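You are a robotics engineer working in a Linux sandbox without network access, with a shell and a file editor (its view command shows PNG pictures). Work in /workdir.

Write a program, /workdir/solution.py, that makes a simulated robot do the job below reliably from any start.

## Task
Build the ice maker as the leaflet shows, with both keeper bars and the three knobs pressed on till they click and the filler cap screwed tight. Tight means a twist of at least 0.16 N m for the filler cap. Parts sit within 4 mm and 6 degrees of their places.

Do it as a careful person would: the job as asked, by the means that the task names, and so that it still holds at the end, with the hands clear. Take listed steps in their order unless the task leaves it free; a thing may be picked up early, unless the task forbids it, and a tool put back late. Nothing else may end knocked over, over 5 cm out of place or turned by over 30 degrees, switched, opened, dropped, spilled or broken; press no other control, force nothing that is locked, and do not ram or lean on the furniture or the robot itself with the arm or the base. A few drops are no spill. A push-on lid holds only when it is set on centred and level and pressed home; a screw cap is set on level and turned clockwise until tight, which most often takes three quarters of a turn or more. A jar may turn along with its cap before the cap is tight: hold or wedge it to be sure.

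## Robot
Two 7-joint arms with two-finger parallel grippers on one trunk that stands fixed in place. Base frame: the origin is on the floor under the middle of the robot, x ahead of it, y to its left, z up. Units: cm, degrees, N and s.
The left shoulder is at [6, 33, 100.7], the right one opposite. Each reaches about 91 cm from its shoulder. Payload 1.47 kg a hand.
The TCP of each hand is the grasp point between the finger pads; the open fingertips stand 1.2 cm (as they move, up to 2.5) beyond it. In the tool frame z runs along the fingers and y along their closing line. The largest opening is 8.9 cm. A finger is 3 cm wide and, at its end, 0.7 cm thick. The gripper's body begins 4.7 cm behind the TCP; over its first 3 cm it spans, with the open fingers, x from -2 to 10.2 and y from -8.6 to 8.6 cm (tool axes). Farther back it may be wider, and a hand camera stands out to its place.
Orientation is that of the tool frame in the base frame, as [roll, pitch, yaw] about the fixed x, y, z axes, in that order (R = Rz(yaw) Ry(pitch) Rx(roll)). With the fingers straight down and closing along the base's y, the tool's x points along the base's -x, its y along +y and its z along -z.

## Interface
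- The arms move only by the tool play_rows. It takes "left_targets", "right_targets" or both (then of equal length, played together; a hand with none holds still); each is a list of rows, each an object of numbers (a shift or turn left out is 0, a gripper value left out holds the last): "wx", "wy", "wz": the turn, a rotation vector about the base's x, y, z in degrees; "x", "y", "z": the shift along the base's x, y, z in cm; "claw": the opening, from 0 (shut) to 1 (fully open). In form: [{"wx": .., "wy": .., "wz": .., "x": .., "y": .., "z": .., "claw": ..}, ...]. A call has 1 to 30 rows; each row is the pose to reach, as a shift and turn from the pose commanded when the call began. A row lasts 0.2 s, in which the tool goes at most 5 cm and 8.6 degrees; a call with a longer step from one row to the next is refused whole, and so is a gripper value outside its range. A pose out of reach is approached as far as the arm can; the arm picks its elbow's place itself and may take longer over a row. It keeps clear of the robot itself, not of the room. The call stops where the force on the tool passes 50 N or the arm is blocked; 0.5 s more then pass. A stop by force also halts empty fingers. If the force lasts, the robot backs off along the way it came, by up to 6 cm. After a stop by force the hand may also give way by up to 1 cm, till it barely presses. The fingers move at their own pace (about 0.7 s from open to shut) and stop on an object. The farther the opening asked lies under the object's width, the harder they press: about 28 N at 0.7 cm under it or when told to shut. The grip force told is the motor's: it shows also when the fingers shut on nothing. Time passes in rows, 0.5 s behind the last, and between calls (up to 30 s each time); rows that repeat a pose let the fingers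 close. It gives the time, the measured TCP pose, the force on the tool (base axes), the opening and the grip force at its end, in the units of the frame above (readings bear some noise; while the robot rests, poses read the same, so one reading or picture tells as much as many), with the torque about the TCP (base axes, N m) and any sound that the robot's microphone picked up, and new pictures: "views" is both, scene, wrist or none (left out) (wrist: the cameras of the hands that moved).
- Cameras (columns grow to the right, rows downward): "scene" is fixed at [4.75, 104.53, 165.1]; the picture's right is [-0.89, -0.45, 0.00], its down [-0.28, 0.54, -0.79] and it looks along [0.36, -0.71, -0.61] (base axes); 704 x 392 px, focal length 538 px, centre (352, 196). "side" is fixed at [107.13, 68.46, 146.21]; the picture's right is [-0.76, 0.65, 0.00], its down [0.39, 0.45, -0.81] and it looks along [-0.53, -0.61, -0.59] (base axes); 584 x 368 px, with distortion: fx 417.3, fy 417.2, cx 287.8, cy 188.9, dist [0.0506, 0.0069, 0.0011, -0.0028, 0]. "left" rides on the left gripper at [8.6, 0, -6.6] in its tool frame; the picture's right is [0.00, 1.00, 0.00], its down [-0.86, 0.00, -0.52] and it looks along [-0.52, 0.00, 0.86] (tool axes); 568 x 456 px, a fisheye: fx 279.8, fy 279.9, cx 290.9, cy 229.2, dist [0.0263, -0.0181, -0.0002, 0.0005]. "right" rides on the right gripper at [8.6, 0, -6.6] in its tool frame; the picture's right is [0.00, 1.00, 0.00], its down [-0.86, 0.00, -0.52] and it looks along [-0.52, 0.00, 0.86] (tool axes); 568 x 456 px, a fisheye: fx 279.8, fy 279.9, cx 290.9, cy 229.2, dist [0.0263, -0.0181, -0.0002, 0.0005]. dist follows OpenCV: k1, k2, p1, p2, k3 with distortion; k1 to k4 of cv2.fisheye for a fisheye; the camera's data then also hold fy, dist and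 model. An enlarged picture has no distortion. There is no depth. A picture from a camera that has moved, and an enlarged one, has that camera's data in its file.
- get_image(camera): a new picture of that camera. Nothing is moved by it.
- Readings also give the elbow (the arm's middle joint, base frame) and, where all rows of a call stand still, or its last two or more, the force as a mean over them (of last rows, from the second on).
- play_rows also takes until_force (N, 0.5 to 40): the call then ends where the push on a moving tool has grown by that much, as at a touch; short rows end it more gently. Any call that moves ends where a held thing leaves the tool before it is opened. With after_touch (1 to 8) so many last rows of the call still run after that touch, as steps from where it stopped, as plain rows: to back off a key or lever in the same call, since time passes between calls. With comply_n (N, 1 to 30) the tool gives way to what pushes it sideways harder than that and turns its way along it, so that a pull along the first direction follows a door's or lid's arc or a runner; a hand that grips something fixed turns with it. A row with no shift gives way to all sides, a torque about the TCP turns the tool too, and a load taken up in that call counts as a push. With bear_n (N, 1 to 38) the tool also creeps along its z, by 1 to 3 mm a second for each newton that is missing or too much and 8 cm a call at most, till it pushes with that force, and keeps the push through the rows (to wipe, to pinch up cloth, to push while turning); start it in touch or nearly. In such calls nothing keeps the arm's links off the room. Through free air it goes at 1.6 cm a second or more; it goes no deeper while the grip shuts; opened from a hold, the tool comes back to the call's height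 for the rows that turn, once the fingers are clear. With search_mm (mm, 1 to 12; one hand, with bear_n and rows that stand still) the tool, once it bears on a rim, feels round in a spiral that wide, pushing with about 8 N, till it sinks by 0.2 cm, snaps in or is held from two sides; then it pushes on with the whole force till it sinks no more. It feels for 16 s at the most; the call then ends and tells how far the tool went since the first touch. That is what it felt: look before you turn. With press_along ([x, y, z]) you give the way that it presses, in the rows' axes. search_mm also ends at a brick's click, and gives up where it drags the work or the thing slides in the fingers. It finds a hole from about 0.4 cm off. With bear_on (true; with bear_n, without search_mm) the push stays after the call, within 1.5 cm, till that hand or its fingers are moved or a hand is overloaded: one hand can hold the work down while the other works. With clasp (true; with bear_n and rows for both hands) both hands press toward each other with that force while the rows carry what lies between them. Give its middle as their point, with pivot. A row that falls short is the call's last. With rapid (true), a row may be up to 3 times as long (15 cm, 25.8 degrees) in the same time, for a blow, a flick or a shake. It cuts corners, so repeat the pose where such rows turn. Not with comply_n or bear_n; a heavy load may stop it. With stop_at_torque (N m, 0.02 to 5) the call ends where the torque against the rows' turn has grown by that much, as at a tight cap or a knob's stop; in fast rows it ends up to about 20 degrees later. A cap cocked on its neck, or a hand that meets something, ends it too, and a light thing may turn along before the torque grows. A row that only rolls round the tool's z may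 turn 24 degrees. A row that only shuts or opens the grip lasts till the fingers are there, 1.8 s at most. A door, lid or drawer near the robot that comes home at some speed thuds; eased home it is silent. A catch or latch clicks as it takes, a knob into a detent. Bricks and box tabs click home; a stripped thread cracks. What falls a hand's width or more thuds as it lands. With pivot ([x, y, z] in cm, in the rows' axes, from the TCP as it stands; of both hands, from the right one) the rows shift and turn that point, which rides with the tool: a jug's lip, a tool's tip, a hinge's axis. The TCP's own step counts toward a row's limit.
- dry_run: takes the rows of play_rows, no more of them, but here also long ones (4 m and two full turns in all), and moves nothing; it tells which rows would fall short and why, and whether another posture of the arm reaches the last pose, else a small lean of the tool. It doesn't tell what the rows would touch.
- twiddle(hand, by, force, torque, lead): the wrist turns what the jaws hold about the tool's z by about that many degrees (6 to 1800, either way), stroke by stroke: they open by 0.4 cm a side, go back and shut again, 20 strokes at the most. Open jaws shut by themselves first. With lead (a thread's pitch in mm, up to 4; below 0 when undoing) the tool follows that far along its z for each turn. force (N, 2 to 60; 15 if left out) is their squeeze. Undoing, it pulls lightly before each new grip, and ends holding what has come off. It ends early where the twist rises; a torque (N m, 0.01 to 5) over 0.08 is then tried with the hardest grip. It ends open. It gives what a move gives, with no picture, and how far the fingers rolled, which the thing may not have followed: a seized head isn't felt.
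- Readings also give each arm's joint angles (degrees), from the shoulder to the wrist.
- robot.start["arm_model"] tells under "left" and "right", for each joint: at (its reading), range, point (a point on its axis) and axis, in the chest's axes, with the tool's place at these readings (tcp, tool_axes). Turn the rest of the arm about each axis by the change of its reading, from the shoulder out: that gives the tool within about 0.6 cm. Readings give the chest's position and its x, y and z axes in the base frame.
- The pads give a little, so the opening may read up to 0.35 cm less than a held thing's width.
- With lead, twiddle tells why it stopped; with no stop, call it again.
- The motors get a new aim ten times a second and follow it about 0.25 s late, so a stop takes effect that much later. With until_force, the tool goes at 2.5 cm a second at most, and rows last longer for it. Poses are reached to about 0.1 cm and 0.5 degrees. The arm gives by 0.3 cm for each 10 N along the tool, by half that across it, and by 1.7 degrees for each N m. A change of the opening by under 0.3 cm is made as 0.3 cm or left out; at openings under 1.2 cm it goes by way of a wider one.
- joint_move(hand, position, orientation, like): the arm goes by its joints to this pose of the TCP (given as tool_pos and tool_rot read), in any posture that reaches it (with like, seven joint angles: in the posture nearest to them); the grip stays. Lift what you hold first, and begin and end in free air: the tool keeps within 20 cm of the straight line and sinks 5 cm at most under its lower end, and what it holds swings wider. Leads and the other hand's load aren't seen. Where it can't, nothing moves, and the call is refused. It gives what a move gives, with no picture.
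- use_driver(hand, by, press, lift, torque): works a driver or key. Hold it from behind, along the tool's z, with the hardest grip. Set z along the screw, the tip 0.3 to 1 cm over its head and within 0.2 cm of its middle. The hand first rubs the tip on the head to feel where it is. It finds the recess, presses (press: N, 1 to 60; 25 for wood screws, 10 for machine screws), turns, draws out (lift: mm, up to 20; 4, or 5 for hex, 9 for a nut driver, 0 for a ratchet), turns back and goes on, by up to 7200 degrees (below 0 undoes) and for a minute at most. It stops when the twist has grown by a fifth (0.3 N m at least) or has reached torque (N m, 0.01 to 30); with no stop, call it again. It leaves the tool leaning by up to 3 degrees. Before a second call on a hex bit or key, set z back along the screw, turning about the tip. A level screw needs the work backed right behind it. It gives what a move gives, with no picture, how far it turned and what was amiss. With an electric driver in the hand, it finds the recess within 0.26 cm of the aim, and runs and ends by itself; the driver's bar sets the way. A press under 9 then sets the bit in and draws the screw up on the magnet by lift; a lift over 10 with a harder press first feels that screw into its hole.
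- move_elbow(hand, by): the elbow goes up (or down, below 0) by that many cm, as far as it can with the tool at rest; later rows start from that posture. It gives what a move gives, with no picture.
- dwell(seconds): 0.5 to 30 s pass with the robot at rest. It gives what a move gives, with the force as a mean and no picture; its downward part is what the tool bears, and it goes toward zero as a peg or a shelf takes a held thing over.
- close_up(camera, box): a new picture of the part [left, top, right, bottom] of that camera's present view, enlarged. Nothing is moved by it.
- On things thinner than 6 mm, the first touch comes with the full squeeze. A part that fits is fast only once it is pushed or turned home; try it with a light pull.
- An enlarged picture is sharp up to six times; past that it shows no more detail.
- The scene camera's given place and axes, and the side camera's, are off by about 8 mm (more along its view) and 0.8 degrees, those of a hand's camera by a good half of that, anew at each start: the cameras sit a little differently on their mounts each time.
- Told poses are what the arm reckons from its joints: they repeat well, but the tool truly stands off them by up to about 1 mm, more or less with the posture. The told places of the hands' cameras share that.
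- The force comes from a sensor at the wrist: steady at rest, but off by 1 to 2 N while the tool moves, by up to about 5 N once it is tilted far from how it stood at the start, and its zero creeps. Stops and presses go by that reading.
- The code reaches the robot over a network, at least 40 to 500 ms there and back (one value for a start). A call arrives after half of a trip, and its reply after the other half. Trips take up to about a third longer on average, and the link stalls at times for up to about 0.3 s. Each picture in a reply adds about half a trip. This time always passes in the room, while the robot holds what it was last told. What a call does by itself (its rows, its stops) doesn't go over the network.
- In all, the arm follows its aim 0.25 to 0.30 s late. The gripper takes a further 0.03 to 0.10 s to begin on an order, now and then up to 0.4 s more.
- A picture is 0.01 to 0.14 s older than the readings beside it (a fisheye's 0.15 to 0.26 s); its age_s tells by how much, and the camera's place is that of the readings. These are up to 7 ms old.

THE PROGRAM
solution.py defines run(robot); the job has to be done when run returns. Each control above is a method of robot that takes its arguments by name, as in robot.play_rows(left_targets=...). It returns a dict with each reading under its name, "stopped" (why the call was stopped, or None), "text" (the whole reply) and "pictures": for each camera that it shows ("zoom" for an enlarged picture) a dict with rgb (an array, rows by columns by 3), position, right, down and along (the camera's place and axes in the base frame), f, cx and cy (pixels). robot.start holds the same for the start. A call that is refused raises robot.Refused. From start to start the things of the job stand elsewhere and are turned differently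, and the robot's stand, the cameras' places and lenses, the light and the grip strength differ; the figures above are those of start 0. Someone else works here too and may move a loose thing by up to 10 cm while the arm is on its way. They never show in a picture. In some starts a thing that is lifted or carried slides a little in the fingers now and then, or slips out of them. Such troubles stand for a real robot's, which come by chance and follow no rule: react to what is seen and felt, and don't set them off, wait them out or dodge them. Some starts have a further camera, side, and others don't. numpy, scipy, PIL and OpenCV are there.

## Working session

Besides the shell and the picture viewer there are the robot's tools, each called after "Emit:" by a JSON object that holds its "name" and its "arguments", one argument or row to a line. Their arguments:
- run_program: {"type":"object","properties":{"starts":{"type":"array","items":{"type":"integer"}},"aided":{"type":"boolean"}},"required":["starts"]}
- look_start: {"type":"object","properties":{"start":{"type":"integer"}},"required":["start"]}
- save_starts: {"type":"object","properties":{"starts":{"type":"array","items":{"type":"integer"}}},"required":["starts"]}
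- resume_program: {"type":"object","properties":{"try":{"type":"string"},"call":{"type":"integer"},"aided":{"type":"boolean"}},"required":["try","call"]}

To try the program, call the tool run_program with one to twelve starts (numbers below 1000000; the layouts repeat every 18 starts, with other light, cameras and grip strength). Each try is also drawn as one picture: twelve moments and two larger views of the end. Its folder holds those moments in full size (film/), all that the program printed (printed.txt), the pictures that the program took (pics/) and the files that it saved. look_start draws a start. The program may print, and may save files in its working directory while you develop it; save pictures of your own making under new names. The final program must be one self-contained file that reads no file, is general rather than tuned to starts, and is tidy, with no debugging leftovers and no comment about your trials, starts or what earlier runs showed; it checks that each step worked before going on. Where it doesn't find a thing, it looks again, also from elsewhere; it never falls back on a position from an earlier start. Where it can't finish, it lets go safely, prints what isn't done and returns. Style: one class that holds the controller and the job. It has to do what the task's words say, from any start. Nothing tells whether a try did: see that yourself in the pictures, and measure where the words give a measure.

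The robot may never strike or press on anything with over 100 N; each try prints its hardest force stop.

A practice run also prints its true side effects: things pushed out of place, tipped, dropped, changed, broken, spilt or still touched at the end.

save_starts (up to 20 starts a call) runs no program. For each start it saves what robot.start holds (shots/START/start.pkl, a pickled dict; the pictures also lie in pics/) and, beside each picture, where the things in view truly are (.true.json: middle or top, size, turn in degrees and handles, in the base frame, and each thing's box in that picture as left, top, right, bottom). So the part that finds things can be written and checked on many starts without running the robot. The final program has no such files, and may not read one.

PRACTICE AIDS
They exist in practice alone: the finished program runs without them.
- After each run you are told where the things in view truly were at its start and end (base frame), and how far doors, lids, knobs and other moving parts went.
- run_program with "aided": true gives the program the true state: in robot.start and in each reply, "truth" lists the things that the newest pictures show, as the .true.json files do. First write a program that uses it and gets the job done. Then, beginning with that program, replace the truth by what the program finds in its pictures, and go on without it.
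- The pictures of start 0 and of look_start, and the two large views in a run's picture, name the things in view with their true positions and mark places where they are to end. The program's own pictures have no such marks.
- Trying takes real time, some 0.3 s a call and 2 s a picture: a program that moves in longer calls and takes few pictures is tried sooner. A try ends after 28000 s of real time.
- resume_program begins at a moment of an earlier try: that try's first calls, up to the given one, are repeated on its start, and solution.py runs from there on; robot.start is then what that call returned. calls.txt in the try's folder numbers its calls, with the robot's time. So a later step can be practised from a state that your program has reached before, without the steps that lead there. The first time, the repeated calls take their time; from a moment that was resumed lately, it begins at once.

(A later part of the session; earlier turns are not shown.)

```bash
cd /workdir && sed -n 1,520p p3_job.py
```

```text
# ---------------------------------------------------------------------------- the parts

def grips(place, headings, width, leans=(0, 12, 24)):
    """Tool poses in a part's axes. A lean adds reach and leaves the fingertips where they are."""
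    tip = fingertip(width)
    return [downward(vec(*place) + Z * (1.5 * np.sin(np.radians(lean)) - tip), heading, lean)
            @ pose(-tip * Z) for lean in leans for heading in headings]


def part(name, shape, hand, grips, opening, width, twins=(0,), base=0, aim=(0, 0, 7), back=0):
    """`opening` and `width` are the jaws' before and in the grip, `twins` the yaws at which the
    part is the same, `base` its origin's height over what it lies on. It is aimed from `aim` off
    its seat, and `back` farther from the camera, so that both show."""
    places = shape.edges[:, :3]
    size = np.ptp(places, axis=0)
    is_round, is_long = len(twins) > 2, size.max() > 10
    step = 360 if is_round else 3 if is_long else 15
    return Record(name=name, shape=shape, hand=hand, grips=grips, opening=opening, width=width,
                  twins=twins, base=base, aim=vec(*aim), back=back, is_round=is_round,
                  is_long=is_long, apart=max(2.5, 0.8 * size[:2].min()),
                  yaws=range(0, 360 // len(twins), step))


def extent(part, m):
    return carried(m, part.shape.edges[:, :3])


def fallen(upright, tilt, middle, width, tipping=80, yaw=0):
    """A part that has come to lie tilted about the x axis, and is righted by `tipping` it back.

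    Its origin is the point `middle` at which it is gripped: a round part across that axis, with a
    hand that leans, and a long part, which is first turned by `yaw`, with a hand that rolls.
    """
    lie = pose(turn=X * tilt) @ pose(turn=Z * yaw) @ pose(-vec(*middle))
    on_end = tilt == 180 or upright is KNOB
    if upright.is_long:
        holds = [pose(turn=X * (tilt - 90)) @ downward((0, 0, 0), heading) for heading in (0, 180)]
    else:
        holds = [downward((0, 0, 0), 90, -25), downward((0, 0, 0), 270, tipping - 25)][:2 - on_end]
    way = part(upright.name, placed(upright.shape, lie), upright.hand,
               [hold @ pose((0.3 - fingertip(width)) * Z) for hold in holds], width + 2, width,
               ANY_YAW if on_end else (0,), base=-extent(upright, lie)[:, 2].min())
    way.tipping = tipping
    return way


ANY_YAW = range(0, 360, 30)
FRAME = part("frame", frame_model(), "left",
             grips((0, 6.3, 8.7), (0, 180), 1.4) + grips((0, -6.3, 8.7), (0, 180), 1.4),
             4.5, 1.4)
DRAWER = part("drawer", drawer_model(), "left", grips((0, -7.15, 3.6), (0, 180), 1.7, (0, 12)),
              4.0, 1.68, aim=(0, -15.4, 0.9))
TRAY = part("tray", tray_model(), "right", grips((0, 0, 4.8), (270, 90), 0.4),
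            2.5, 0.4, aim=(0, 0, 6))
BAR = part("keeper bar", bar_model(), "right", grips((0, 0, 2.75), (180,), 1.4),
           2.8, 1.4, (0, 180), aim=(0, 0, 3.6))
KNOB = part("knob", knob_model(), "right",
            grips((0, -0.4, 1.55), (270,), 2.7, (0, 25)) + grips((0, -0.4, 1.55), (90,), 2.7, (0,)),
            4.2, 2.68, base=1.39, aim=(0, -3.6, 0))
COVER = part("cover", cover_model(), "left", grips((0, 0, 4.5), (270, 90), 4.2),
             6.5, 4.2, (0, 180), back=6)
STRAINER = part("strainer", strainer_model(), "right", grips((0, 0, 4.3), (215,), 1.0),
                3.0, 1.0, ANY_YAW, back=4)
CAP = part("filler cap", cap_model(), "right", grips((0, 0, 2.9), (215,), 4.9),
           7.5, 4.92, ANY_YAW, back=4)
CAP_ON_NECK = part(CAP.name, CAP.shape, "left", grips((0, 0, 2.9), (205,), 4.9, (0,)), 6.5, 4.92)

UPRIGHT = {p.name: p for p in (FRAME, DRAWER, TRAY, BAR, KNOB, COVER, STRAINER, CAP)}
FALLEN = [fallen(KNOB, 90, (0, 0, 0), 2.7), fallen(KNOB, -90, (0, 0, 0), 2.7),
          fallen(STRAINER, 73, (0, 0, 1.6), 3.85), fallen(STRAINER, 141, (0, 0, 1.6), 3.85),
          fallen(CAP, 90, (0, 0, 1.55), 4.92), fallen(CAP, 180, (0, 0, 1.55), 4.92),
          fallen(TRAY, 81, (1.2, 0, 1.1), 2.15, 35, 90), fallen(TRAY, 81, (-1.2, 0, 1.1), 2.15, 35, -90),
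          fallen(BAR, 90, (0, 0, 0.6), 1.15, 52)]

COLUMNS = (6.6, 0, -6.6)
SEATS = {  # in the frame's axes
    DRAWER.name: [pose((0, 0, 0.5))],
    TRAY.name: [pose((x, 0, 6.55)) for x in COLUMNS],
    BAR.name: [pose((0, y, 9.2)) for y in (6.3, -6.3)],
    KNOB.name: [pose((x, -8.7, 8.33)) for x in COLUMNS],
    COVER.name: [pose((0, 0, 10.2))],
    STRAINER.name: [pose((0, 0, 12.68))],
    CAP.name: [pose((0, 0, 13.75))],  # before it is turned down
}
FRAME_BULK = [box(-10.6, 10.6, -9.8, 7, 0, 12)]
TABLE_HEIGHT = 74.0
BOARD = 0.8  # thickness of the boards that the parts come on
PRESS_FORCE = 37  # at which a press without a click is given up
CAP_TORQUE = 0.25  # N m, with a margin over what counts as tight
POSE_SCATTER = (0.04, 0.1)  # cm and degrees, of the hand's told pose
ON_PARTS, ON_FRAME = 2.8, (6.5, 9, 12.3)  # heights at which a falling part may come to rest
OVER_PARTS = 6  # height at which a carried part clears the others
CELL = 0.5  # of the map of the table

# `swivel` (right and left on the table) keeps the elbow up and off the wall, `posture` starts the
# search for joint angles, and `branch` tells which way the first three joints are to turn.
ARMS = {
    "left": Record(shoulder=vec(6, 33, 0), swivel=(15, 15), posture=(-50, 15, 50, 110, -10, 70, 0),
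                   branch=(0, 0, 0), park=downward((42, 42, 104), 180)),
    "right": Record(shoulder=vec(6, -33, 0), swivel=(62, 38), posture=(-90, -55, 95, 110, 55, 75, 0),
                    branch=(-90, -55, 95), park=downward((42, -30, 104), 180)),
}


def away_from_camera(tool):
    return -unit(tool[:3, 0] * (1, 1, 0))


def above(grasp):
    """The tool pose from which the camera has a part in sight that is gripped at `grasp`."""
    return shifted(grasp, 7 * Z + 3 * away_from_camera(grasp))


# ---------------------------------------------------------------------------- the job

class IceMakerJob:
    """Drives the two arms through the steps of the leaflet."""

    def __init__(self, robot):
        self.robot = robot
        self.state = robot.start
        self.mounts = dict.fromkeys(ARMS, CAMERA_MOUNT)
        self.table = TABLE_HEIGHT
        self.wood = None  # the blueness below which a pixel shows the table
        self.grid = table_grid((55, 5), 50, self.table, CELL)
        self.seen = self.bare = None  # maps of the table
        self.edge = None  # x of the table's near edge
        self.frame = None
        self.stand = None  # where the frame was set down
        self.built = []  # (part, seat)
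        self.loose = []  # records of part, pose and score
        self.held = None  # record of part, pose in the tool, and where it was taken
        self.left_at = None  # where the part in work left the hand
        self.upset = False  # whether parts may lie on a wrong side or on other things
        self.vacant = []  # flat places that parts were taken from
        self.way_out = None  # (hand, tool pose) to go back to after a setback
        self.clicks = 0
        self.cap_tight = False

    # ------------------------------------------------------------------------ kinematics

    def tool(self, hand):
        m = pose(self.state[f"{hand}_tool_pos"])
        m[:3, :3] = Rotation.from_euler("xyz", self.state[f"{hand}_tool_rot"], True).as_matrix()
        return m

    def opening(self, hand):
        return self.state[f"{hand}_gripper_width"]

    def chain(self, hand, angles):
        """The joints' places and axes, and the tool's pose, at these joint angles."""
        arm = self.robot.start["arm_model"][hand]
        m, places, axes = pose(self.state["chest position"]), [], []
        for at, point, axis, angle in zip(arm["at"], arm["point"], arm["axis"], angles):
            places.append(carried(m, point))
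            axes.append(m[:3, :3] @ axis)
            m = m @ pose(point, unit(vec(*axis)) * (angle - at)) @ pose(-vec(*point))
        tool = pose(arm["tcp"])
        tool[:3, :3] = np.transpose(arm["tool_axes"])
        return np.array(places), np.array(axes), m @ tool

    def joints_for(self, hand, goal):
        """Joint angles that reach a tool pose with some room to spare, or None."""
        angles = vec(*ARMS[hand].posture)
        swing = np.radians(np.interp(goal[1, 3], (-15, 5), ARMS[hand].swivel))
        for _ in range(60):
            places, axes, tool = self.chain(hand, angles)
            turn = turn_of(goal @ inv(tool))
            if abs(turn @ axes[6]) > 20:
                angles[6] += turn @ axes[6]
                continue
            miss = np.r_[goal[:3, 3] - tool[:3, 3], 30 * np.radians(turn),
                         10 * (swing - swivel(places))]
            if abs(miss).max() < 0.05:
                return self.best_branch(hand, angles)
            nudged = [places + 1e-4 * np.cross(axis, places - place) * (np.arange(7) > j)[:, None]
                      for j, (place, axis) in enumerate(zip(places, axes))]
            jacobian = np.r_[np.cross(axes, tool[:3, 3] - places).T, 30 * axes.T,
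                             [[1e5 * (swivel(p) - swivel(places)) for p in nudged]]]
            step = np.degrees(np.linalg.solve(jacobian.T @ jacobian + 0.5 * np.eye(7),
                                              jacobian.T @ miss))
            angles += step * min(1, 15 / abs(step).max())
        return None

    def best_branch(self, hand, angles):
        """Of the two ways that the shoulder gives one posture, the one that this arm keeps to."""
        low, high = np.transpose(self.robot.start["arm_model"][hand]["range"])
        twin = angles * (1, -1, 1, 1, 1, 1, 1) + (180, 0, 180, 0, 0, 0, 0)
        angles = min(((a + 180) % 360 - 180 for a in (angles, twin)),
                     key=lambda a: norm(a[:3] - ARMS[hand].branch))
        usable = (angles > low + 6).all() and (angles < high - 6).all() and angles[3] > 22
        return angles if usable else None

    def reaches(self, hand, *goals):
        return all(self.joints_for(hand, goal) is not None for goal in goals)

    def within_reach(self, hand, goal):
        """The pose, drawn toward the shoulder as far as needed, and the joint angles for it."""
        inward = unit((ARMS[hand].shoulder - goal[:3, 3]) * (1, 1, 0))
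        for distance in range(0, 20, 2):
            angles = self.joints_for(hand, shifted(goal, inward * distance))
            if angles is not None:
                return shifted(goal, inward * distance), angles
        raise RuntimeError("out of reach")

    def route(self, hand, goal, rider):
        """Tool poses toward a goal, along which a pose that rides in the hand goes straight.

        They turn the way that the wrist allows, and keep off the shoulder.
        """
        start = self.tool(hand)
        end, angles = self.within_reach(hand, goal)
        spin = heading_of(end) - heading_of(start)
        wrist_axis = self.chain(hand, angles)[1][6]
        roll = (angles[6] - self.state[f"{hand}_joint angles"][6]) * np.sign(wrist_axis[2])
        spin += 360 * round((roll - spin) / 360)
        steps = 2 + int(max(abs(spin) / 6.4, norm((end - start)[:2, 3]) / 2.4))
        path = [spun(between(start @ rider, spun(end @ rider, -spin), share), spin * share)
                @ inv(rider) for share in np.linspace(0, 1, steps)]
        for m in path[1:-1]:
            outward = (m[:3, 3] - ARMS[hand].shoulder) * (1, 1, 0)
            m[:3, 3] += unit(outward) * max(0, 32 - norm(outward))
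        return path

    # ------------------------------------------------------------------------ motion

    def command(self, control, **arguments):
        """Has the robot act, keeps its readings and counts the clicks that it hears."""
        self.state = getattr(self.robot, control)(**arguments)
        self.clicks += any(line.startswith("heard") and ("snap" in line or "click" in line)
                           for line in self.state["text"].splitlines())

    def move(self, hand, *goals, pace=3.0, spin=6.5, rest=1, opening=None, **options):
        """Goes straight through these tool poses; tells whether something stopped it.

        `pace` and `spin` are the longest shift and turn of a row; `rest` rows stand at the end.
        """
        path, last = [], self.tool(hand)
        for goal in goals:
            distance, angle = gap(last, goal)
            n = int(max(distance / pace, angle / spin)) + 1
            path += [between(last, goal, k / n) for k in range(1, n + 1)]
            last = goal
        path += [last] * rest
        while path:
            start, rows = self.tool(hand), []
            while path and len(rows) < 30 and gap(start, path[0])[1] < 170:
                m = path.pop(0)
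                step = np.r_[m[:3, 3] - start[:3, 3], turn_of(m @ inv(start))]
                rows.append(dict(zip(("x", "y", "z", "wx", "wy", "wz"), step.tolist())))
            if opening is not None:
                rows[0]["claw"] = opening / FULL_OPENING
            self.command("play_rows", **{f"{hand}_targets": rows}, **options)
            if self.state["stopped"]:
                return True
        return False

    def go(self, hand, *goals, **options):
        """A move that must arrive."""
        if self.move(hand, *goals, **options):
            raise RuntimeError(self.state["stopped"])
        if not is_near(self.tool(hand), goals[-1], 2, 5):
            raise RuntimeError("the arm fell short")

    def settle(self, hand, goal):
        for _ in range(3):
            if not is_near(self.tool(hand), goal, 0.04, 0.25):
                self.go(hand, goal)

    def nudge(self, **shifts):
        """Shifts the aims of the named hands, however far a load holds the hands off them."""
        n = int(max(map(norm, shifts.values())) / 0.3) + 1
        shares = np.minimum(np.arange(1, n + 3) / n, 1)
        self.command("play_rows", **{
            f"{hand}_targets": [dict(zip("xyz", (share * shift).tolist())) for share in shares]
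            for hand, shift in shifts.items()})

    def set_opening(self, hand, opening):
        self.command("play_rows", **{f"{hand}_targets": [{"claw": opening / FULL_OPENING}]})

    def fly(self, hand, goal, opening=None):
        """Takes the empty hand to a pose: straight if near, else through the free air above."""
        if not is_near(self.tool(hand), goal, 8, 30):
            ceiling = self.table + 24
            if self.tool(hand)[2, 3] < ceiling - 1:
                start = self.tool(hand)
                self.move(hand, shifted(start, Z * min(6, ceiling - start[2, 3])),
                          self.within_reach(hand, raised_to(start, ceiling))[0], pace=4, rest=0)
            high, angles = self.within_reach(hand, raised_to(goal, ceiling))
            orientation = Rotation.from_matrix(high[:3, :3]).as_euler("xyz", True)
            try:
                self.command("joint_move", hand=hand, position=high[:3, 3].tolist(),
                             orientation=orientation.tolist(), like=angles.tolist())
            except self.robot.Refused:
                self.move(hand, *self.route(hand, high, pose())[1:])
            if self.state["stopped"]:
                raise RuntimeError(self.state["stopped"])
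        self.go(hand, goal, pace=4, opening=opening)

    def park(self, hand):
        if gap(self.tool(hand), ARMS[hand].park)[0] > 2:
            self.fly(hand, ARMS[hand].park)

    # ------------------------------------------------------------------------ looking

    def look(self, hand, points, margin):
        """An enlarged picture from the hand's camera that takes in these points and a margin."""
        lens = self.robot.start["pictures"][hand]
        tool = self.tool(hand)
        rays = carried(inv(tool @ self.mounts[hand]), points)
        depths = np.maximum(rays[:, 2:], 3)
        low = np.maximum(((rays[:, :2] - margin) / depths).min(0), (-1.3, -1.3))
        high = np.minimum(((rays[:, :2] + margin) / depths).max(0), (1.3, 0.7))
        low, high = np.minimum(low, high - 0.35), np.maximum(high, low + 0.35)
        flat = np.dstack(np.meshgrid(*np.linspace(low, high, 5).T))
        off_axis = norm(flat, axis=2, keepdims=True) + 1e-9
        pixels = (lens["cx"], lens["cy"]) + lens["f"] * flat * np.arctan(off_axis) / off_axis
        corners = vec(pixels[:, 0, 0].max(), pixels[0, :, 1].max(),
                      pixels[:, -1, 0].min(), pixels[-1, :, 1].min())
        corners = corners.clip(0, lens["rgb"].shape[1::-1] * 2)
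        reply = self.robot.close_up(camera=hand, box=corners.astype(int).tolist())
        return make_view(reply["pictures"]["zoom"], tool, self.mounts[hand], self.opening(hand))

    def overview(self, hand, x, y, height=44):
        """A wide picture from above a place on the table."""
        self.park("left" if hand == "right" else "right")
        tool = downward((x, y, self.table + height), 180, 20) @ pose(-CAMERA_MOUNT[:3, 3])
        self.fly(hand, self.within_reach(hand, tool)[0], FULL_OPENING)
        return self.look(hand, [(x, y, self.table)], 0.62 * height)

    def hover(self, part, at, grasp):
        """A close picture of a part, from above the pose in which it is gripped."""
        tool = above(grasp)
        if part is not FRAME:
            tool = self.cleared(tool, hand_outline(part.opening, part.opening), Z, 0.5)
        self.fly(part.hand, tool, part.opening)
        return self.look(part.hand, extent(part, at), 2)

    def view_frame(self, hand, heading, lean):
        """A picture of the whole frame, with the hand at this heading and lean."""
        tool = downward(carried(self.frame, 6 * Z), heading, lean) @ pose(-CAMERA_MOUNT[:3, 3])
        tool = shifted(tool, -26 * (tool @ CAMERA_MOUNT)[:3, 2])
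        self.fly(hand, self.within_reach(hand, tool)[0], FULL_OPENING)
        return self.look(hand, extent(FRAME, self.frame), 1.5)

    def assembly(self):
        """A model of what is built. Parts with play in their seats only hide the others."""
        firm = [placed(p.shape, seat) for p, seat in self.built if p is BAR or p is COVER]
        slack = [placed(p.shape, seat) for p, seat in self.built if p is TRAY or not p.is_long]
        return joined([FRAME.shape, *firm], slack)

    def in_the_way(self):
        return [] if self.frame is None else [(self.assembly(), self.frame)]

    def cleared(self, tool, body, way, margin):
        """The tool pose, shifted along a way until these points of it are clear of the assembly."""
        solids = FRAME_BULK + self.assembly().solids
        while clearance(carried(inv(self.frame) @ tool, body), solids) < margin:
            tool = shifted(tool, way)
        return tool

    def measure(self, view, part, guess):
        """The best fit of a loose part that lies about at the guess, if it is a plausible one.

        It is taken to lie level, on the table or a board, unless another pose fits clearly better.
        """
        def tilted(m, shift, tilt):
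            tilts = tilt * (part is not BAR) + 0.1, tilt * (part is not KNOB) + 0.1
            return fit(view, part.shape, m, (0.5, 0.5, shift, *tilts, turn), others, m)

        others = [] if part is FRAME else self.in_the_way()
        yaws, turn = ((0, 180) if part is TRAY else (0,)), 3
        if not part.is_long and not part.is_round:
            yaws, turn = range(0, 360, 45), 15
        best = level = best_of(fit(view, part.shape, spun(levelled(guess), yaw),
                                   (0.5, 0.5, 0.4, 0.2, 0.2, turn), others) for yaw in yaws)
        if level and part is not FRAME:
            rise = level.pose[2, 3] - part.base - self.table
            height = self.table + part.base + BOARD * (rise > BOARD / 2)
            flat = rise < 2 * BOARD and fit(view, part.shape, levelled(level.pose, height),
                                            (0.3, 0.3, 0.02, 0.1, 0.1, turn / 3), others)
            turned = spun(guess, yaw_of(level.pose) - yaw_of(guess))
            best = favoured(flat, level, tilted(turned, 0.4, 3 if part.is_long else 10))
            if best.agreement < 0.75 and self.upset:
                best = favoured(best, tilted(guess, 0.8, 10), tilted(best.pose, 0.8, 10))
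        if not best or best.agreement < 0.5 or (best.tint < 0.55 and part is not DRAWER):
            return None
        seats = [self.frame @ seat for kind, seat in self.built if kind.name == part.name]
        best.part = part
        return best if all(gap(best.pose, seat)[0] > 2.5 for seat in seats) else None

    def spot(self, view, part, regions, count):
        """The likeliest parts of a kind in regions (height, centre, radius) of a picture."""
        ways = [UPRIGHT[part.name]] + [way for way in FALLEN if self.upset and way.name == part.name]
        guesses = [(way, guess) for way in ways for height, *region in regions
                   for guess in scan(view, way.shape, pose(Z * (self.table + way.base + height)),
                                     *region, way.yaws, count + 3)]
        if part is DRAWER:  # its model also matches the frame's walls
            guesses = [(way, m) for way, m in guesses if norm((m - self.frame)[:2, 3]) > 9]
        return distinct(filter(None, (self.measure(view, *guess) for guess in guesses)),
                        part.apart)[:count]

    def in_view(self, view):
        """The centre and radius of the table's part that a picture shows."""
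        height, width = view.image.shape[:2]
        ray = view.camera[:3, :3] @ np.r_[(vec(width, height) / 2 - view.centre) / view.f, 1]
        depth = (self.table - view.camera[2, 3]) / ray[2]
        return view.camera[:3, 3] + ray * depth, min(36, 0.6 * depth * width / view.f)

    def missing(self, part):
        return len(SEATS[part.name]) - sum(p is part for p, _ in self.built)

    def known(self, part):
        return [thing for thing in self.loose if thing.part.name == part.name]

    def take_note(self, view, part):
        """Adds what a picture shows of a kind of part to the list of loose things."""
        regions = [(0.6, *self.in_view(view))]
        if self.upset:
            regions.append((ON_PARTS, *self.in_view(view)))
        if self.upset and part is not KNOB and part is not DRAWER:
            regions += [(height, self.frame[:2, 3], 13) for height in ON_FRAME]
        count = self.missing(part) + self.upset
        things = distinct(self.known(part) + self.spot(view, part, regions, count), part.apart)
        self.loose = [thing for thing in self.loose if thing.part.name != part.name] + things[:count]

    def sweep(self, hand, near):
        """Wide pictures of the whole bench, beginning near a place."""
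        yield self.overview(hand, *near[:2], height=32)
        ys = (-28, -12, 4) if hand == "right" else (6, 24, 42)
        places = [vec(self.edge + x, y) for x in (10, 26) for y in ys]
        for place in sorted(places, key=lambda place: norm(place - near[:2])):
            yield self.overview(hand, *place, height=36)

    def track(self, view, others=(), spread=0.5):
        """Updates the frame's pose from a picture; tells whether it showed where expected."""
        found = fit(view, self.assembly(), self.frame, (spread, spread, 0.04, 0.1, 0.1, 4 * spread),
                    others)
        if not found or found.agreement < 0.55 or found.count < 60:
            return False
        self.frame = levelled(found.pose, self.table)
        return True

    def find_frame(self, hand):
        """Looks for the frame, with all that is in it, round its last place."""
        last = self.frame
        for view in self.sweep(hand, last[:3, 3]):
            yaws = yaw_of(last) + np.arange(-87, 90, 3)
            for self.frame in [last, *scan(view, self.assembly(), pose(Z * self.table),
                                           last[:2, 3], 25, yaws, 3)]:
                if self.track(view) and self.track(view):
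                    return
        self.frame = last
        raise RuntimeError("the frame is not to be seen")

    def calibrate(self, hand, angles):
        """Finds how the camera sits on the hand, from views of the frame at these (heading, lean).

        This also gives the frame's pose and the table's height. Returns the views.
        """
        views = [self.view_frame(hand, heading, lean) for heading, lean in angles]
        mount, frame = self.mounts[hand], self.frame
        table_doubt = 0.15 if self.table == TABLE_HEIGHT else 0.03

        def misses(values, shots):
            error, standing = pose(values[:3], values[3:6]), pose(values[6:9], Z * values[9])
            rows = [values[:6] / 0.5, [(values[8] - self.table) / table_doubt]]
            for view, found in shots:
                m = view.camera @ inv(error) @ inv(view.camera) @ standing
                miss = np.r_[m[:3, 3] - found.pose[:3, 3], turn_of(m @ inv(found.pose))]
                scatter = inv(found.certainty) + np.diag(np.repeat(POSE_SCATTER, 3) ** 2)
                rows.append(np.linalg.solve(np.linalg.cholesky(scatter), miss))
            return np.concatenate(rows)

        for spread in ((0.7, 0.7, 0.6, 1, 1, 2), (0.15, 0.15, 0.15, 0.4, 0.4, 0.4)):
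            shots = [(view, fit(view, FRAME.shape, frame, spread)) for view in views]
            shots = [(view, found) for view, found in shots if found and found.agreement > 0.6]
            best = least_squares(misses, np.r_[np.zeros(6), frame[:3, 3], yaw_of(frame)],
                                 args=(shots,))
            mount, frame = mount @ pose(best.x[:3], best.x[3:6]), pose(best.x[6:9], Z * best.x[9])
            for view in views:
                view.camera = view.tool @ mount
        if len(shots) < 3 or best.cost > 20:
            raise RuntimeError("the views of the frame disagree")
        self.mounts[hand], self.frame, self.table = mount, frame, frame[2, 3]
        return views

    # ------------------------------------------------------------------------ the table

    def shows_table(self, view, points):
        return blueness(sample(view.image, project(view, points)[None])[0]) < self.wood

    def chart(self, view):
        """Enters in the map where a picture shows bare table."""
        points = self.grid.reshape(-1, 3)
        seen = in_sight(view, points, [(FRAME.shape.solids, self.frame, 0.8)])
        bare = blueness(sample(view.image, project(view, self.grid))) < self.wood
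        self.seen |= seen.reshape(bare.shape)
        self.bare |= seen.reshape(bare.shape) & bare

    def covered(self, m, hx, hy):
        """The cells of the map under a rectangle of these half sizes."""
        return (abs(carried(inv(m), self.grid)[..., :2]) < (hx, hy)).all(2)

    def room_map(self, bare):
        """For each cell the distance to the nearest obstacle; below zero within one."""
        free = cv2.medianBlur((bare | (self.grid[..., 0] < self.edge + 1.5)).astype(np.uint8), 3)
        outside, inside = (cv2.distanceTransform(cells, cv2.DIST_L2, 3) for cells in (free, 1 - free))
        return CELL * (outside - inside)

    def room_at(self, room, points):
        cells = np.round((points[..., :2] - self.grid[0, 0, :2]) / CELL).astype(int)
        cells = cells.clip(0, len(room) - 1)
        return room[cells[..., 1], cells[..., 0]].min(-1)

    def free_place(self, yaw, wish, front, hand="left"):
        """A pose for the frame on bare table near a wished place, with room `front` cm ahead of
        it and within reach of the hand that is to work there."""
        drawers = [self.covered(thing.pose, 11, 9) for thing in self.loose if thing.part is DRAWER]
        taken = np.any([np.zeros_like(self.bare), *drawers], axis=0)
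```

```bash
cd /workdir && sed -n 520,1070p p3_job.py
```

```text
        taken = np.any([np.zeros_like(self.bare), *drawers], axis=0)
        now, later = self.room_map(self.bare & ~taken), self.room_map(self.bare | taken)
        best, places = None, vec(*wish, self.table) + rectangle(-2, 14, -16, 20)
        stretch = np.maximum(0, norm((places + 6.6 * X - ARMS[hand].shoulder)[:, :2], axis=1) - 71)
        for turn in (0, -8, 8, -16, 16):
            spin = pose(turn=Z * (yaw + turn))
            under = self.room_at(now, places[:, None] + carried(spin, rectangle(-10.6, 10.6, -7, 7)))
            ahead = self.room_at(later, places[:, None]
                                 + carried(spin, rectangle(-10.2, 10.2, -7 - front, -7)))
            cost = 20 * np.maximum(0, 1.5 - under) + 3 * np.maximum(0, 1.5 - ahead) + 3 * stretch \
                + abs(places[:, :2] - wish) @ (0.5, 0.1) + abs(turn) / 8
            if best is None or cost.min() < best[0]:
                best = cost.min(), under[cost.argmin()], shifted(spin, places[cost.argmin()])
        if best[1] < 0.4:
            raise RuntimeError("no room for the frame")
        return best[2]

    def faces_right(self, views):
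        """Whether the drawer opening is on the side it is taken to be: the table shows through."""
        flipped, votes = self.frame @ pose(turn=Z * 180), 0
        for view in views:
            for sign, m, other in ((1, self.frame, flipped), (-1, flipped, self.frame)):
                points = carried(m, rectangle(-8, 8, -11, -8))
                through = in_sight(view, points, [(FRAME.shape.solids, m, 0.4)]) \
                    & hidden(carried(inv(other), points), carried(inv(other), view.camera[:3, 3]),
                             FRAME.shape.solids[1:2], 0)
                votes += sign * (self.shows_table(view, points) - 0.3)[through].sum()
        return votes >= 0

    def survey(self):
        """Finds the frame, the free table round it and the loose parts."""
        views = []
        for x, y in ((52, 8), (62, 0), (44, 16), (56, 28), (48, -10)):
            views.append(self.overview("left", x, y))
            frames = self.spot(views[-1], FRAME, [(0, *self.in_view(views[-1]))], 1)
            if frames and frames[0].score > 1:
                break
        else:
            raise RuntimeError("the frame is not to be seen")
        self.frame = levelled(frames[0].pose, self.table)
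        self.wood = 0.62 * np.percentile(blueness(views[0].image), 15)
        self.seen, self.bare = np.zeros((2, *self.grid.shape[:2]), bool)
        self.chart(views[0])
        self.edge = self.grid[0, np.argmax(self.bare.sum(0) > 16), 0]
        views.append(self.overview("left", self.edge + 16, self.frame[1, 3] - 14))
        views.append(self.overview("left", self.edge + 22, 34))
        for view in views:
            self.chart(view)
        self.bare |= ~self.seen & self.covered(self.frame, 18, 14) | self.covered(self.frame, 11.6, 8)
        if not self.faces_right(views):
            self.frame = self.frame @ pose(turn=Z * 180)
        self.loose = []
        for view in views:
            self.take_note(view, DRAWER)
        self.take_note(views[-1], COVER)

    # ------------------------------------------------------------------------ handling

    def awkwardness(self, part, tool, *later):
        """The cost of little room round the open hand, and of a twisted wrist there and later."""
        obstacles = [(thing.part.shape, thing.pose) for thing in self.loose]
        obstacles += [] if part is FRAME else self.in_the_way()
        outline = hand_outline(part.opening, part.width)
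        sight = np.linspace((above(tool) @ CAMERA_MOUNT)[:3, 3], tool[:3, 3], 20)[:-4]
        swept = np.r_[carried(tool, outline), carried(above(tool), outline), sight]
        room = min([clearance(carried(inv(m), swept), shape.solids) for shape, m in obstacles]
                   + [0.8])
        twist = sum(angle_between(m[:2, 0], (m[:3, 3] - ARMS[part.hand].shoulder)[:2])
                    for m in (tool, *later))
        return twist / 100 - 6 * room

    def plan_grip(self, part, lying, goal):
        """The part, its pose (of those that are alike) and a grip that reaches it and the goal."""
        def tools(start, grip):
            return [start @ grip, goal @ grip] if part is UPRIGHT[part.name] else [start @ grip]

        def cost(option):
            return self.awkwardness(part, *tools(*option)) + angle_between(option[1][:3, 2], -Z) / 8

        options = [(lying @ pose(turn=Z * yaw), grip) for yaw in part.twins for grip in part.grips]
        for option in sorted(options, key=cost):
            places = tools(*option)
            if self.reaches(part.hand, places[0], *(shifted(m, Z * 7) for m in places)):
                return part, *option
        return None

    def examine(self, part, guess, goal):
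        """Measures a loose part from close by. Returns the plan for gripping it, or None."""
        plan = self.plan_grip(part, guess, goal)
        for _ in range(3):
            if not plan:
                break
            part, lying, grip = plan
            view = self.hover(part, lying, lying @ grip)
            fits = [self.measure(view, part, lying)]
            if self.upset and not part.is_long:
                region = lying[2, 3] - part.base - self.table, lying[:2, 3], 6
                fits += self.spot(view, part, [region], 1)
            found = best_of(fits)
            if not found or found.agreement < 0.6 or (found.key is not None and found.key < 0.4):
                return None
            plan = self.plan_grip(found.part, found.pose, goal)
            if plan and is_near(lying @ grip, plan[1] @ plan[2], 2.5, 35):
                break
        return plan

    def locate(self, part, goal):
        """Finds a loose part: where it was noted, or else by looking round.

        One that has left the hand comes first, as it may lie in the way of the others.
        """
        views, near = None, vec(self.edge + 20, -20 if part.hand == "right" else 35)
        first = self.frame
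        if self.left_at is not None:
            near, first = self.left_at[:3, 3], self.left_at
            if all(gap(thing.pose, first)[0] > 2 for thing in self.known(part)):
                self.take_note(self.overview(part.hand, *near[:2], height=32), part)
        while True:
            if self.known(part):
                thing = min(self.known(part),
                            key=lambda t: norm((t.pose - first)[:2, 3]) - 30 * t.score)
                self.loose = [other for other in self.loose if other is not thing]
                plan = self.examine(thing.part, thing.pose, goal)
                if plan:
                    return plan
                near = thing.pose[:3, 3]
                if views is not None:
                    continue
            views = views or self.sweep(part.hand, near)
            view = next(views, None)
            if view is None:
                raise RuntimeError("it is not to be seen")
            self.take_note(view, part)

    def grasp(self, part, lying, grip):
        hand, goal = part.hand, lying @ grip
        ready = goal @ pose(-5 * Z)
        self.fly(hand, ready, part.opening)
        self.way_out = hand, ready
        if self.move(hand, goal, until_force=5):
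            if not is_near(self.tool(hand), goal, 0.5, 3):
                raise RuntimeError("the fingers met something")
            self.move(hand, self.tool(hand) @ pose(-0.15 * Z))
        self.set_opening(hand, 0)
        if abs(self.opening(hand) - part.width) > 0.3:
            raise RuntimeError("the grip missed")
        self.held = Record(part=part, pose=inv(self.tool(hand)) @ lying, source=lying)
        self.way_out = None
        if part.is_long and hand == "right" and lying[2, 3] < self.table + 1.5 * BOARD:
            self.vacant.append(lying[:3, 3])

    def holds(self):
        return self.held and self.opening(self.held.part.hand) > self.held.part.width - 0.3

    def held_pose(self):
        return self.tool(self.held.part.hand) @ self.held.pose

    def move_held(self, goal, **options):
        """Moves the held part straight to a pose; tells whether something stopped it."""
        stopped = self.move(self.held.part.hand, goal @ inv(self.held.pose), **options)
        if not self.holds():
            raise RuntimeError("it slipped out")
        return stopped

    def carry(self, goal, lift=OVER_PARTS):
        """Takes the held part over the goal. It goes low and is turned before it reaches the
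        frame, so that it takes little harm if it slips."""
        def at_lift(tool):
            return shifted(tool, Z * (self.table + part.base + lift - (tool @ rider)[2, 3]))

        def clear(tool, way):
            return tool if part is FRAME else self.cleared(tool, body, way, 1.5)

        part, rider = self.held.part, self.held.pose
        body = np.r_[extent(part, rider), hand_outline(part.width, part.width)]
        end = goal @ inv(rider)
        end = clear(raised_to(end, at_lift(end)[2, 3]), Z)
        side = self.frame[:3, 1] * np.copysign(1, (inv(self.frame) @ self.held_pose())[1, 3])
        gate = clear(at_lift(end), side)
        path = [clear(at_lift(m), Z) for m in self.route(part.hand, gate, rider)]
        path = [raised_to(m, max(other[2, 3] for other in path[max(0, k - 1):k + 2]))
                for k, m in enumerate(path)]
        self.go(part.hand, self.within_reach(part.hand, path[0])[0], *path[1:],
                raised_to(path[-1], end[2, 3]), self.within_reach(part.hand, end)[0], pace=2.5)

    def aim(self, seat):
        """Holds the part just off its seat, with both measured in one picture."""
        part = self.held.part
        for _ in range(4):
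            if self.move_held(self.aim_pose(seat), until_force=6):
                raise RuntimeError("something is in the way")
            self.way_out = part.hand, self.tool(part.hand)
            both = np.r_[extent(part, self.held_pose()), extent(part, self.frame @ seat)]
            view = self.look(part.hand, both, 2 if part.is_long else 4.5)
            self.measure_held(view)
            hides_frame = part is DRAWER
            if not hides_frame and not self.track(view, [(part.shape, self.held_pose())]):
                raise RuntimeError("the frame is not where it was")
            if is_near(self.held_pose(), self.aim_pose(seat), 0.7, 3):
                return
        raise RuntimeError("the aim does not settle")

    def aim_pose(self, seat):
        part, m = self.held.part, self.frame @ seat
        shift = part.back * away_from_camera(m @ inv(self.held.pose))
        if part is BAR:
            shift = (self.frame - m)[:3, 3] * (0.4, 0.4, 0)
        return shifted(m @ pose(part.aim), shift)

    def measure_held(self, view):
        """Updates how the held part sits between the pads, along which it can slide and turn."""
        part = self.held.part
        spin = 0.5 if part is COVER else 0.05  # only its round neck can turn about the tool's axis
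        best = favoured(*(fit(view, part.shape, self.held_pose(),
                              (slide, 0.04, slide, 0.5, turn, max(0.4, spin * turn)),
                              axes=view.tool @ pose(2 * Z))
                          for slide, turn in ((0.05, 1), (0.25, 3), (0.7, 10))))
        if best is None or best.agreement < 0.5:
            raise RuntimeError("it does not sit in the fingers as it should")
        self.held.pose = inv(view.tool) @ best.pose

    def lower(self, goal, force=4):
        """Lets the held part down on a pose; returns how far above it the part came to rest."""
        self.settle(self.held.part.hand, shifted(goal, Z * 2.2) @ inv(self.held.pose))
        self.move_held(shifted(goal, -0.4 * Z), pace=0.25, until_force=force)
        return (self.held_pose() - goal)[2, 3]

    def let_go(self, retreat=5 * Z):
        part, self.left_at = self.held.part, self.held_pose()
        self.held = self.way_out = None
        self.set_opening(part.hand, part.opening)
        self.move(part.hand, shifted(self.tool(part.hand), retreat))

    def press_home(self, way, **steps):
        """Presses with the shut right fingers on a part that lies at `way`, harder by these steps
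        of the hands, and eases off again. Tells whether it clicked."""
        before = self.clicks
        self.way_out = "right", self.tool("right")
        self.set_opening("right", 0)
        unloaded = vec(*self.state["right_contact_force"])
        self.nudge(right=way)
        for count in range(1, 13):
            self.nudge(**steps)
            force = norm(unloaded - self.state["right_contact_force"])
            if self.clicks > before or force > PRESS_FORCE or self.state["stopped"]:
                break
        if not self.state["stopped"]:
            self.nudge(**{hand: -count * step for hand, step in steps.items()})
        self.move(*self.way_out, pace=1)
        self.way_out = None
        return self.clicks > before

    def put_back(self):
        held = self.held
        self.carry(held.source)
        self.move_held(shifted(held.source, 5 * Z))
        self.move_held(shifted(held.source, -1.0 * Z), pace=0.5, until_force=4)
        self.let_go()
        self.loose.append(Record(part=held.part, pose=held.source, score=1))

    def tip_over(self):
        """Turns a part that had fallen on a wrong side, and lays it on a vacant place."""
        part, grip = self.held.part, inv(self.held.pose)
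        goals = [pose(place + 4.5 * Z, Z * yaw) @ pose(turn=X * -part.tipping)
                 for place in self.vacant for yaw in ANY_YAW]
        for goal in sorted(goals, key=lambda m: self.awkwardness(part, shifted(m, -2 * Z) @ grip)):
            if self.reaches(part.hand, goal @ grip, shifted(goal, 6 * Z) @ grip):
                self.carry(goal)
                self.move_held(goal)
                self.move_held(shifted(goal, -4 * Z), pace=0.3, until_force=3)
                self.let_go(-6 * self.tool(part.hand)[:3, 2])
                return
        raise RuntimeError("no room to turn it over")

    def recover(self, hand, keep):
        """Backs off after a setback. A part still held is put back unless it is to be kept."""
        if not self.holds():
            if self.held:
                self.left_at, self.held = self.held_pose(), None
            self.upset |= self.left_at is not None
            self.set_opening(hand, min(FULL_OPENING, self.opening(hand) + 1.5))
        way_out, self.way_out = self.way_out, None
        if way_out:
            self.move(*way_out, pace=1)
        if self.held and not keep:
            self.put_back()

    def attempts(self, hand, what, step, count=6):
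        """Tries a step until it goes through."""
        for attempt in range(count + 1):
            try:
                if attempt:
                    self.recover(hand, keep=attempt % 2)
                if attempt == count:
                    break
                if attempt and not self.held:
                    self.find_frame(hand)
                return step()
            except (RuntimeError, self.robot.Refused) as trouble:
                print(f"{what}: {trouble}")
        raise RuntimeError(f"{what} failed {count} times")

    def check_seat(self, view, part, seat):
        """Judges whether a part that was let go sits in its place; if not, notes it as loose."""
        self.track(view, [(part.shape, self.frame @ seat)])
        found = favoured(*(fit(view, part.shape, self.frame @ seat, (shift,) * 3 + (turn,) * 3,
                               self.in_the_way()) for shift, turn in ((0.12, 1), (0.5, 4))))
        if found and found.agreement > 0.5:
            if is_near(found.pose, self.frame @ seat, 0.33, 3 if part.is_long else 5):
                return
            self.loose.append(Record(part=part, pose=found.pose, score=2))
        raise RuntimeError("it does not sit in its place")

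    def bring(self, part, seat):
        """Fetches a part, unless it is held, and aims it at its seat. Returns the grip."""
        for _ in range(4):
            if not self.held:
                self.grasp(*self.locate(part, self.frame @ seat @ pose(part.aim)))
            if self.held.part is part:
                break
            self.tip_over()
        else:
            raise RuntimeError("it does not come to lie the right way up")
        if gap(self.held_pose(), self.aim_pose(seat))[0] > 6:
            self.carry(self.aim_pose(seat))
        self.aim(seat)
        return inv(self.held.pose)

    # ------------------------------------------------------------------------ the steps

    def move_frame(self, yaw, wish, front, hand):
        """Stands the frame on a free place, in two lifts if no one grip reaches both places."""
        goal = self.free_place(yaw, wish, front, hand)
        if not self.plan_grip(FRAME, self.frame, goal):
            halfway = yaw_of(between(self.frame, goal, 0.5))
            self.lift_frame_to(self.free_place(halfway, (self.edge + 14, wish[1]), 0))
        self.lift_frame_to(goal)

    def lift_frame_to(self, goal):
        def step():
            if not self.held:
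                plan = self.examine(FRAME, self.frame, goal)
                if not plan:
                    raise RuntimeError("it is not where it was")
                self.frame = plan[1]
                self.grasp(*plan)
            room = self.room_map(self.bare)
            swept = [carried(between(self.frame, goal, share), rectangle(-10.6, 10.6, -8, 7))
                     for share in np.linspace(0, 1, 12)]
            turns_far = gap(self.frame, goal)[1] > 120
            self.carry(goal, 1.5 if self.room_at(room, np.concatenate(swept)) > 0.5
                       and not turns_far else 6)
            self.frame = levelled(self.held_pose(), self.table)
            self.lower(goal, 5)
            self.frame = self.stand = goal
            self.let_go()

        self.attempts("left", "moving the frame", step)
        self.left_at = None

    def stand_frame_for_drawer(self):
        """Turns the frame's opening toward the robot, with room for the drawer in front of it."""
        self.survey()
        for _ in range(3):
            self.move_frame(-90, (max(55, self.edge + 20), 8), 14, "left")
            views = self.attempts("left", "calibrating", lambda: self.calibrate(
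                "left", ((180, 31), (270, 5), (90, 45), (20, 0))))
            if self.faces_right(views):
                return
            self.frame = self.frame @ pose(turn=Z * 180)
        raise RuntimeError("the frame's opening is not to be seen")

    def insert_drawer(self, part, seat):
        """Leads the drawer in as far as the hand can follow it, then pushes it home."""
        if not self.held and not is_near(self.frame, self.stand, 3, 12):
            self.stand_frame_for_drawer()
        elif not self.held and self.left_at is not None and self.push_drawer_home("left"):
            return
        self.bring(part, seat)
        self.settle("left", self.frame @ seat @ pose((0, -14.4, 0.25)) @ inv(self.held.pose))
        self.move_held(self.frame @ seat @ pose((0, -9.5, 0.25)), pace=0.5, until_force=5)
        self.move_held(self.frame @ seat @ pose((0, -9.5, -0.3)), pace=0.2, until_force=3)
        self.let_go()
        if not self.push_drawer_home("left"):
            raise RuntimeError("it is not in the frame")

    def push_drawer_home(self, hand):
        """Pushes with the open fingers beside the handle; tells whether it is seen to be home."""
        def pusher(depth):
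            return self.frame @ downward((0, -8.7 - depth, 3.3), 270, 35)

        pushed = False
        for _ in range(5):
            self.fly(hand, shifted(pusher(9), 13 * Z), FULL_OPENING)
            view = self.look(hand, np.r_[extent(FRAME, self.frame),
                                         extent(DRAWER, self.frame @ pose(-10 * Y))], 1)
            if not self.track(view, spread=1.2):
                self.find_frame(hand)
                continue
            guesses = [self.frame @ pose((0, -depth, 0.5 - depth / 30), X * depth / 5)
                       for depth in range(0, 15, 2)]
            found = best_of(fit(view, DRAWER.shape, m, (0.15, 0.7, 0.1, 1, 0.3, 1.5),
                                self.in_the_way(), m) for m in guesses)
            if not found or found.agreement < 0.5 or found.tint < 0.5:
                break
            depth = -(inv(self.frame) @ found.pose)[1, 3]
            if depth < (0.6 if pushed else 0.25):
                return True
            if depth > 12.6:
                self.loose.append(Record(part=DRAWER, pose=found.pose, score=2))
                break
            self.go(hand, shifted(pusher(depth + 2), 5 * Z))
            self.way_out = hand, self.tool(hand)
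            self.go(hand, pusher(depth + 2), until_force=5)
            self.move(hand, pusher(-0.6), pace=0.4, rest=3, until_force=6)
            self.way_out, pushed = None, True
            self.go(hand, pusher(2.5), shifted(pusher(3), 6 * Z))
        return False

    def stand_frame_for_parts(self):
        """Turns the frame's front to the right, so that one hand can back what the other presses."""
        self.move_frame(0, (self.edge + 13, -4), 5, "right")
        self.park("left")
        self.attempts("right", "calibrating", lambda: self.calibrate(
            "right", ((180, 31), (90, 5), (270, 45), (270, 0))))
        if not self.attempts("right", DRAWER.name, lambda: self.push_drawer_home("right")):
            print("The drawer is not seen to be home.")
        view = self.overview("right", self.edge + 22, -22)
        for kind in (TRAY, BAR, KNOB, STRAINER, CAP):
            self.take_note(view, kind)

    def insert_resting(self, part, seat):
        """Sets down a part that only lies in its seat, feeling for the seat if it rests high."""
        grip = self.bring(part, seat)
        if self.lower(self.frame @ seat) > 0.3:
            self.move(part.hand, rest=6, bear_n=8, search_mm=3, press_along=[0, 0, -1])
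            if (self.held_pose() - self.frame @ seat)[2, 3] > 0.4:
                raise RuntimeError("it rests too high")
        self.let_go()
        self.check_seat(self.hover(part, self.frame @ seat, self.frame @ seat @ grip), part, seat)

    def insert_bar(self, part, seat):
        self.bring(part, seat)
        before = self.clicks
        if self.lower(self.frame @ seat) > 0.45:
            raise RuntimeError("the holes missed the pegs")
        self.let_go(1.8 * Z)
        if not self.press_home(-1.0 * Z, right=-0.35 * Z) and self.clicks == before:
            self.loose.append(Record(part=part, pose=self.frame @ seat, score=2))
            raise RuntimeError("no click")

    def insert_knob(self, part, seat):
        """Sets a knob on its shaft and presses it home while the left hand backs the frame."""
        def way_left():
            return (self.frame @ seat - self.held_pose())[:3, 3] @ inward

        grip = self.bring(part, seat)
        inward = self.frame[:3, 1]
        brace = self.frame @ downward((0.9 * seat[0, 3], 9.3, 9.2), 270, -20)
        self.fly("left", shifted(brace, 2.5 * inward), 4)
        self.move("left", brace, pace=0.5, until_force=3)
        try:
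            self.settle("right", self.frame @ seat @ pose(-2.2 * Y) @ grip)
            self.move_held(self.frame @ seat @ pose(0.5 * Y), pace=0.25, until_force=7)
            if way_left() > 1.1:
                self.move("right", rest=6, bear_n=9, search_mm=3, press_along=inward.tolist())
            if way_left() > 1.1:
                raise RuntimeError("the bore missed the shaft")
            self.let_go((carried(grip, 2.4 * Z)[1] + 3.1) * -inward)
            clicked = self.press_home(inward, right=0.4 * inward, left=-0.45 * inward)
        finally:
            self.move("left", shifted(brace, 4 * inward))
        view = self.view_frame("right", yaw_of(self.frame) + 270, 20)
        if not self.track(view, spread=1.2):
            self.find_frame("right")
        if not clicked:
            self.check_seat(view, part, seat)

    def screw_cap(self):
        """Turns the cap down in strokes, pressing so that the frame does not turn along."""
        def twist():
            return self.state["left_torque"][2] - unloaded

        self.park("right")
        part, grip = CAP_ON_NECK, CAP_ON_NECK.grips[0]
        at = self.frame @ SEATS[CAP.name][0]
        found = fit(self.hover(part, at, at @ grip), part.shape, at, (0.4, 0.4, 0.3, 2, 2, 0.1))
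        if not found or found.agreement < 0.6:
            raise RuntimeError("it is not to be seen on the neck")
        start = levelled(found.pose) @ grip
        self.go("left", shifted(start, 4 * Z))
        self.way_out = "left", self.tool("left")
        self.go("left", start, until_force=5)
        for _ in range(9):
            self.settle("left", start)
            unloaded = self.state["left_torque"][2]
            self.set_opening("left", 0)
            if self.move("left", spun(self.tool("left"), -116), spin=4, rest=0, bear_n=10,
                         stop_at_torque=CAP_TORQUE / 2):
                for _ in range(15):
                    self.command("play_rows", left_targets=[{"wz": -1.5}] * 3, bear_n=12)
                    if twist() > CAP_TORQUE:
                        self.cap_tight = True
                        break
            start = pose((self.tool("left") - start)[:3, 3]) @ start
            self.set_opening("left", part.opening)
            if self.cap_tight:
                break
            self.go("left", start, spin=20)
        else:
            raise RuntimeError("it does not get tight")
        self.way_out = None
        self.move("left", shifted(self.tool("left"), 6 * Z))

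    def install(self, part, insert):
        """Has `insert` put all parts of a kind in their seats."""
        self.park("left" if part.hand == "right" else "right")
        for seat in SEATS[part.name]:
            self.attempts(part.hand, part.name, lambda: insert(part, seat))
            self.built.append((part, seat))
            self.left_at = None

    def build(self):
        self.stand_frame_for_drawer()
        self.install(DRAWER, self.insert_drawer)
        self.stand_frame_for_parts()
        self.install(TRAY, self.insert_resting)
        self.install(BAR, self.insert_bar)
        self.install(KNOB, self.insert_knob)
        self.install(COVER, self.insert_resting)
        self.install(STRAINER, self.insert_resting)
        self.install(CAP, self.insert_resting)
        self.attempts("left", "screwing the cap", self.screw_cap, count=3)

    def run(self):
        def lay_down():
            if self.held:
                self.recover(self.held.part.hand, keep=False)

        for stage in (self.build, lay_down, lambda: self.park("right"), lambda: self.park("left")):
            try:
                stage()
            except (RuntimeError, self.robot.Refused) as trouble:
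                print(f"Stopped: {trouble}")
        undone = [kind.name for kind in (DRAWER, TRAY, BAR, KNOB, COVER, STRAINER, CAP)
                  if self.missing(kind)] + ["screwing the cap tight"] * (not self.cap_tight)
        print("Not done: " + ", ".join(undone) if undone else "The ice maker is built.")


def run(robot):
    IceMakerJob(robot).run()
```

```bash
cd /workdir && sed -i 's/^DROP=\[None,0\];P_DROP=.*/DROP=[None,0];P_DROP=0.0;TUMBLE=False/' dbg.py && ./mk.sh && cp p3_job.py old/p3_022.py && cp p1_geometry.py old/p1_022.py && cp p2_vision.py old/p2_022.py; cat ev.sh lg.sh lc.sh ctx.sh
```

```text
1716 clean.py
#!/bin/bash
# ev.sh run from-pattern n : events only
awk -v p="$2" '$0~p{f=1} f' runs/$1*/log.txt | grep -E "DROP|TUMB|FLIP|^[a-zS]|truth#|spot#|^> (examine|tip_over|put_back)|LOWER|PRESS|REJ" | grep -v "\[\]$" | sed 's/, /,/g; s/\.0,/,/g; s/\.0\]/]/g; s/'"'"'//g; s/the force on the tool changed.*/UF/' | awk -v only="$4" '!/truth#/ || $0~only' | cut -c1-${W:-190} | head -${3:-50}
#!/bin/bash
# lg.sh run [from-pattern] [n]  brief log
grep -v "^   c[0-9]" runs/$1*/log.txt | grep -v -E "truth#|cal cost" | awk -v p="${2:-.}" '$0~p{f=1} f' | cut -c1-${W:-165} | head -${3:-80}
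#!/bin/bash
# lc.sh run from-pattern n  full log w/o joints
awk -v p="$2" '$0~p{f=1} f' runs/$1*/log.txt | sed 's/q\[[^]]*\] e\[[^]]*\]//; s/play_ //; s/, /,/g' | cut -c1-${W:-170} | head -${3:-50}
#!/bin/bash
# ctx.sh run pattern before after [occurrence]
f=$(ls -d runs/$1*)/log.txt
n=$(grep -n -E "$2" $f | sed -n "${5:-1}p" | cut -d: -f1)
tail -n +$((n-$3)) $f | sed 's/q\[[^]]*\] e\[[^]]*\]//; s/play_ //; s/, /,/g; s/the force on the tool changed.*/UF/; s/ T\[[^]]*\]//' | cut -c1-${W:-170} | head -$(($3+$4+1))
```

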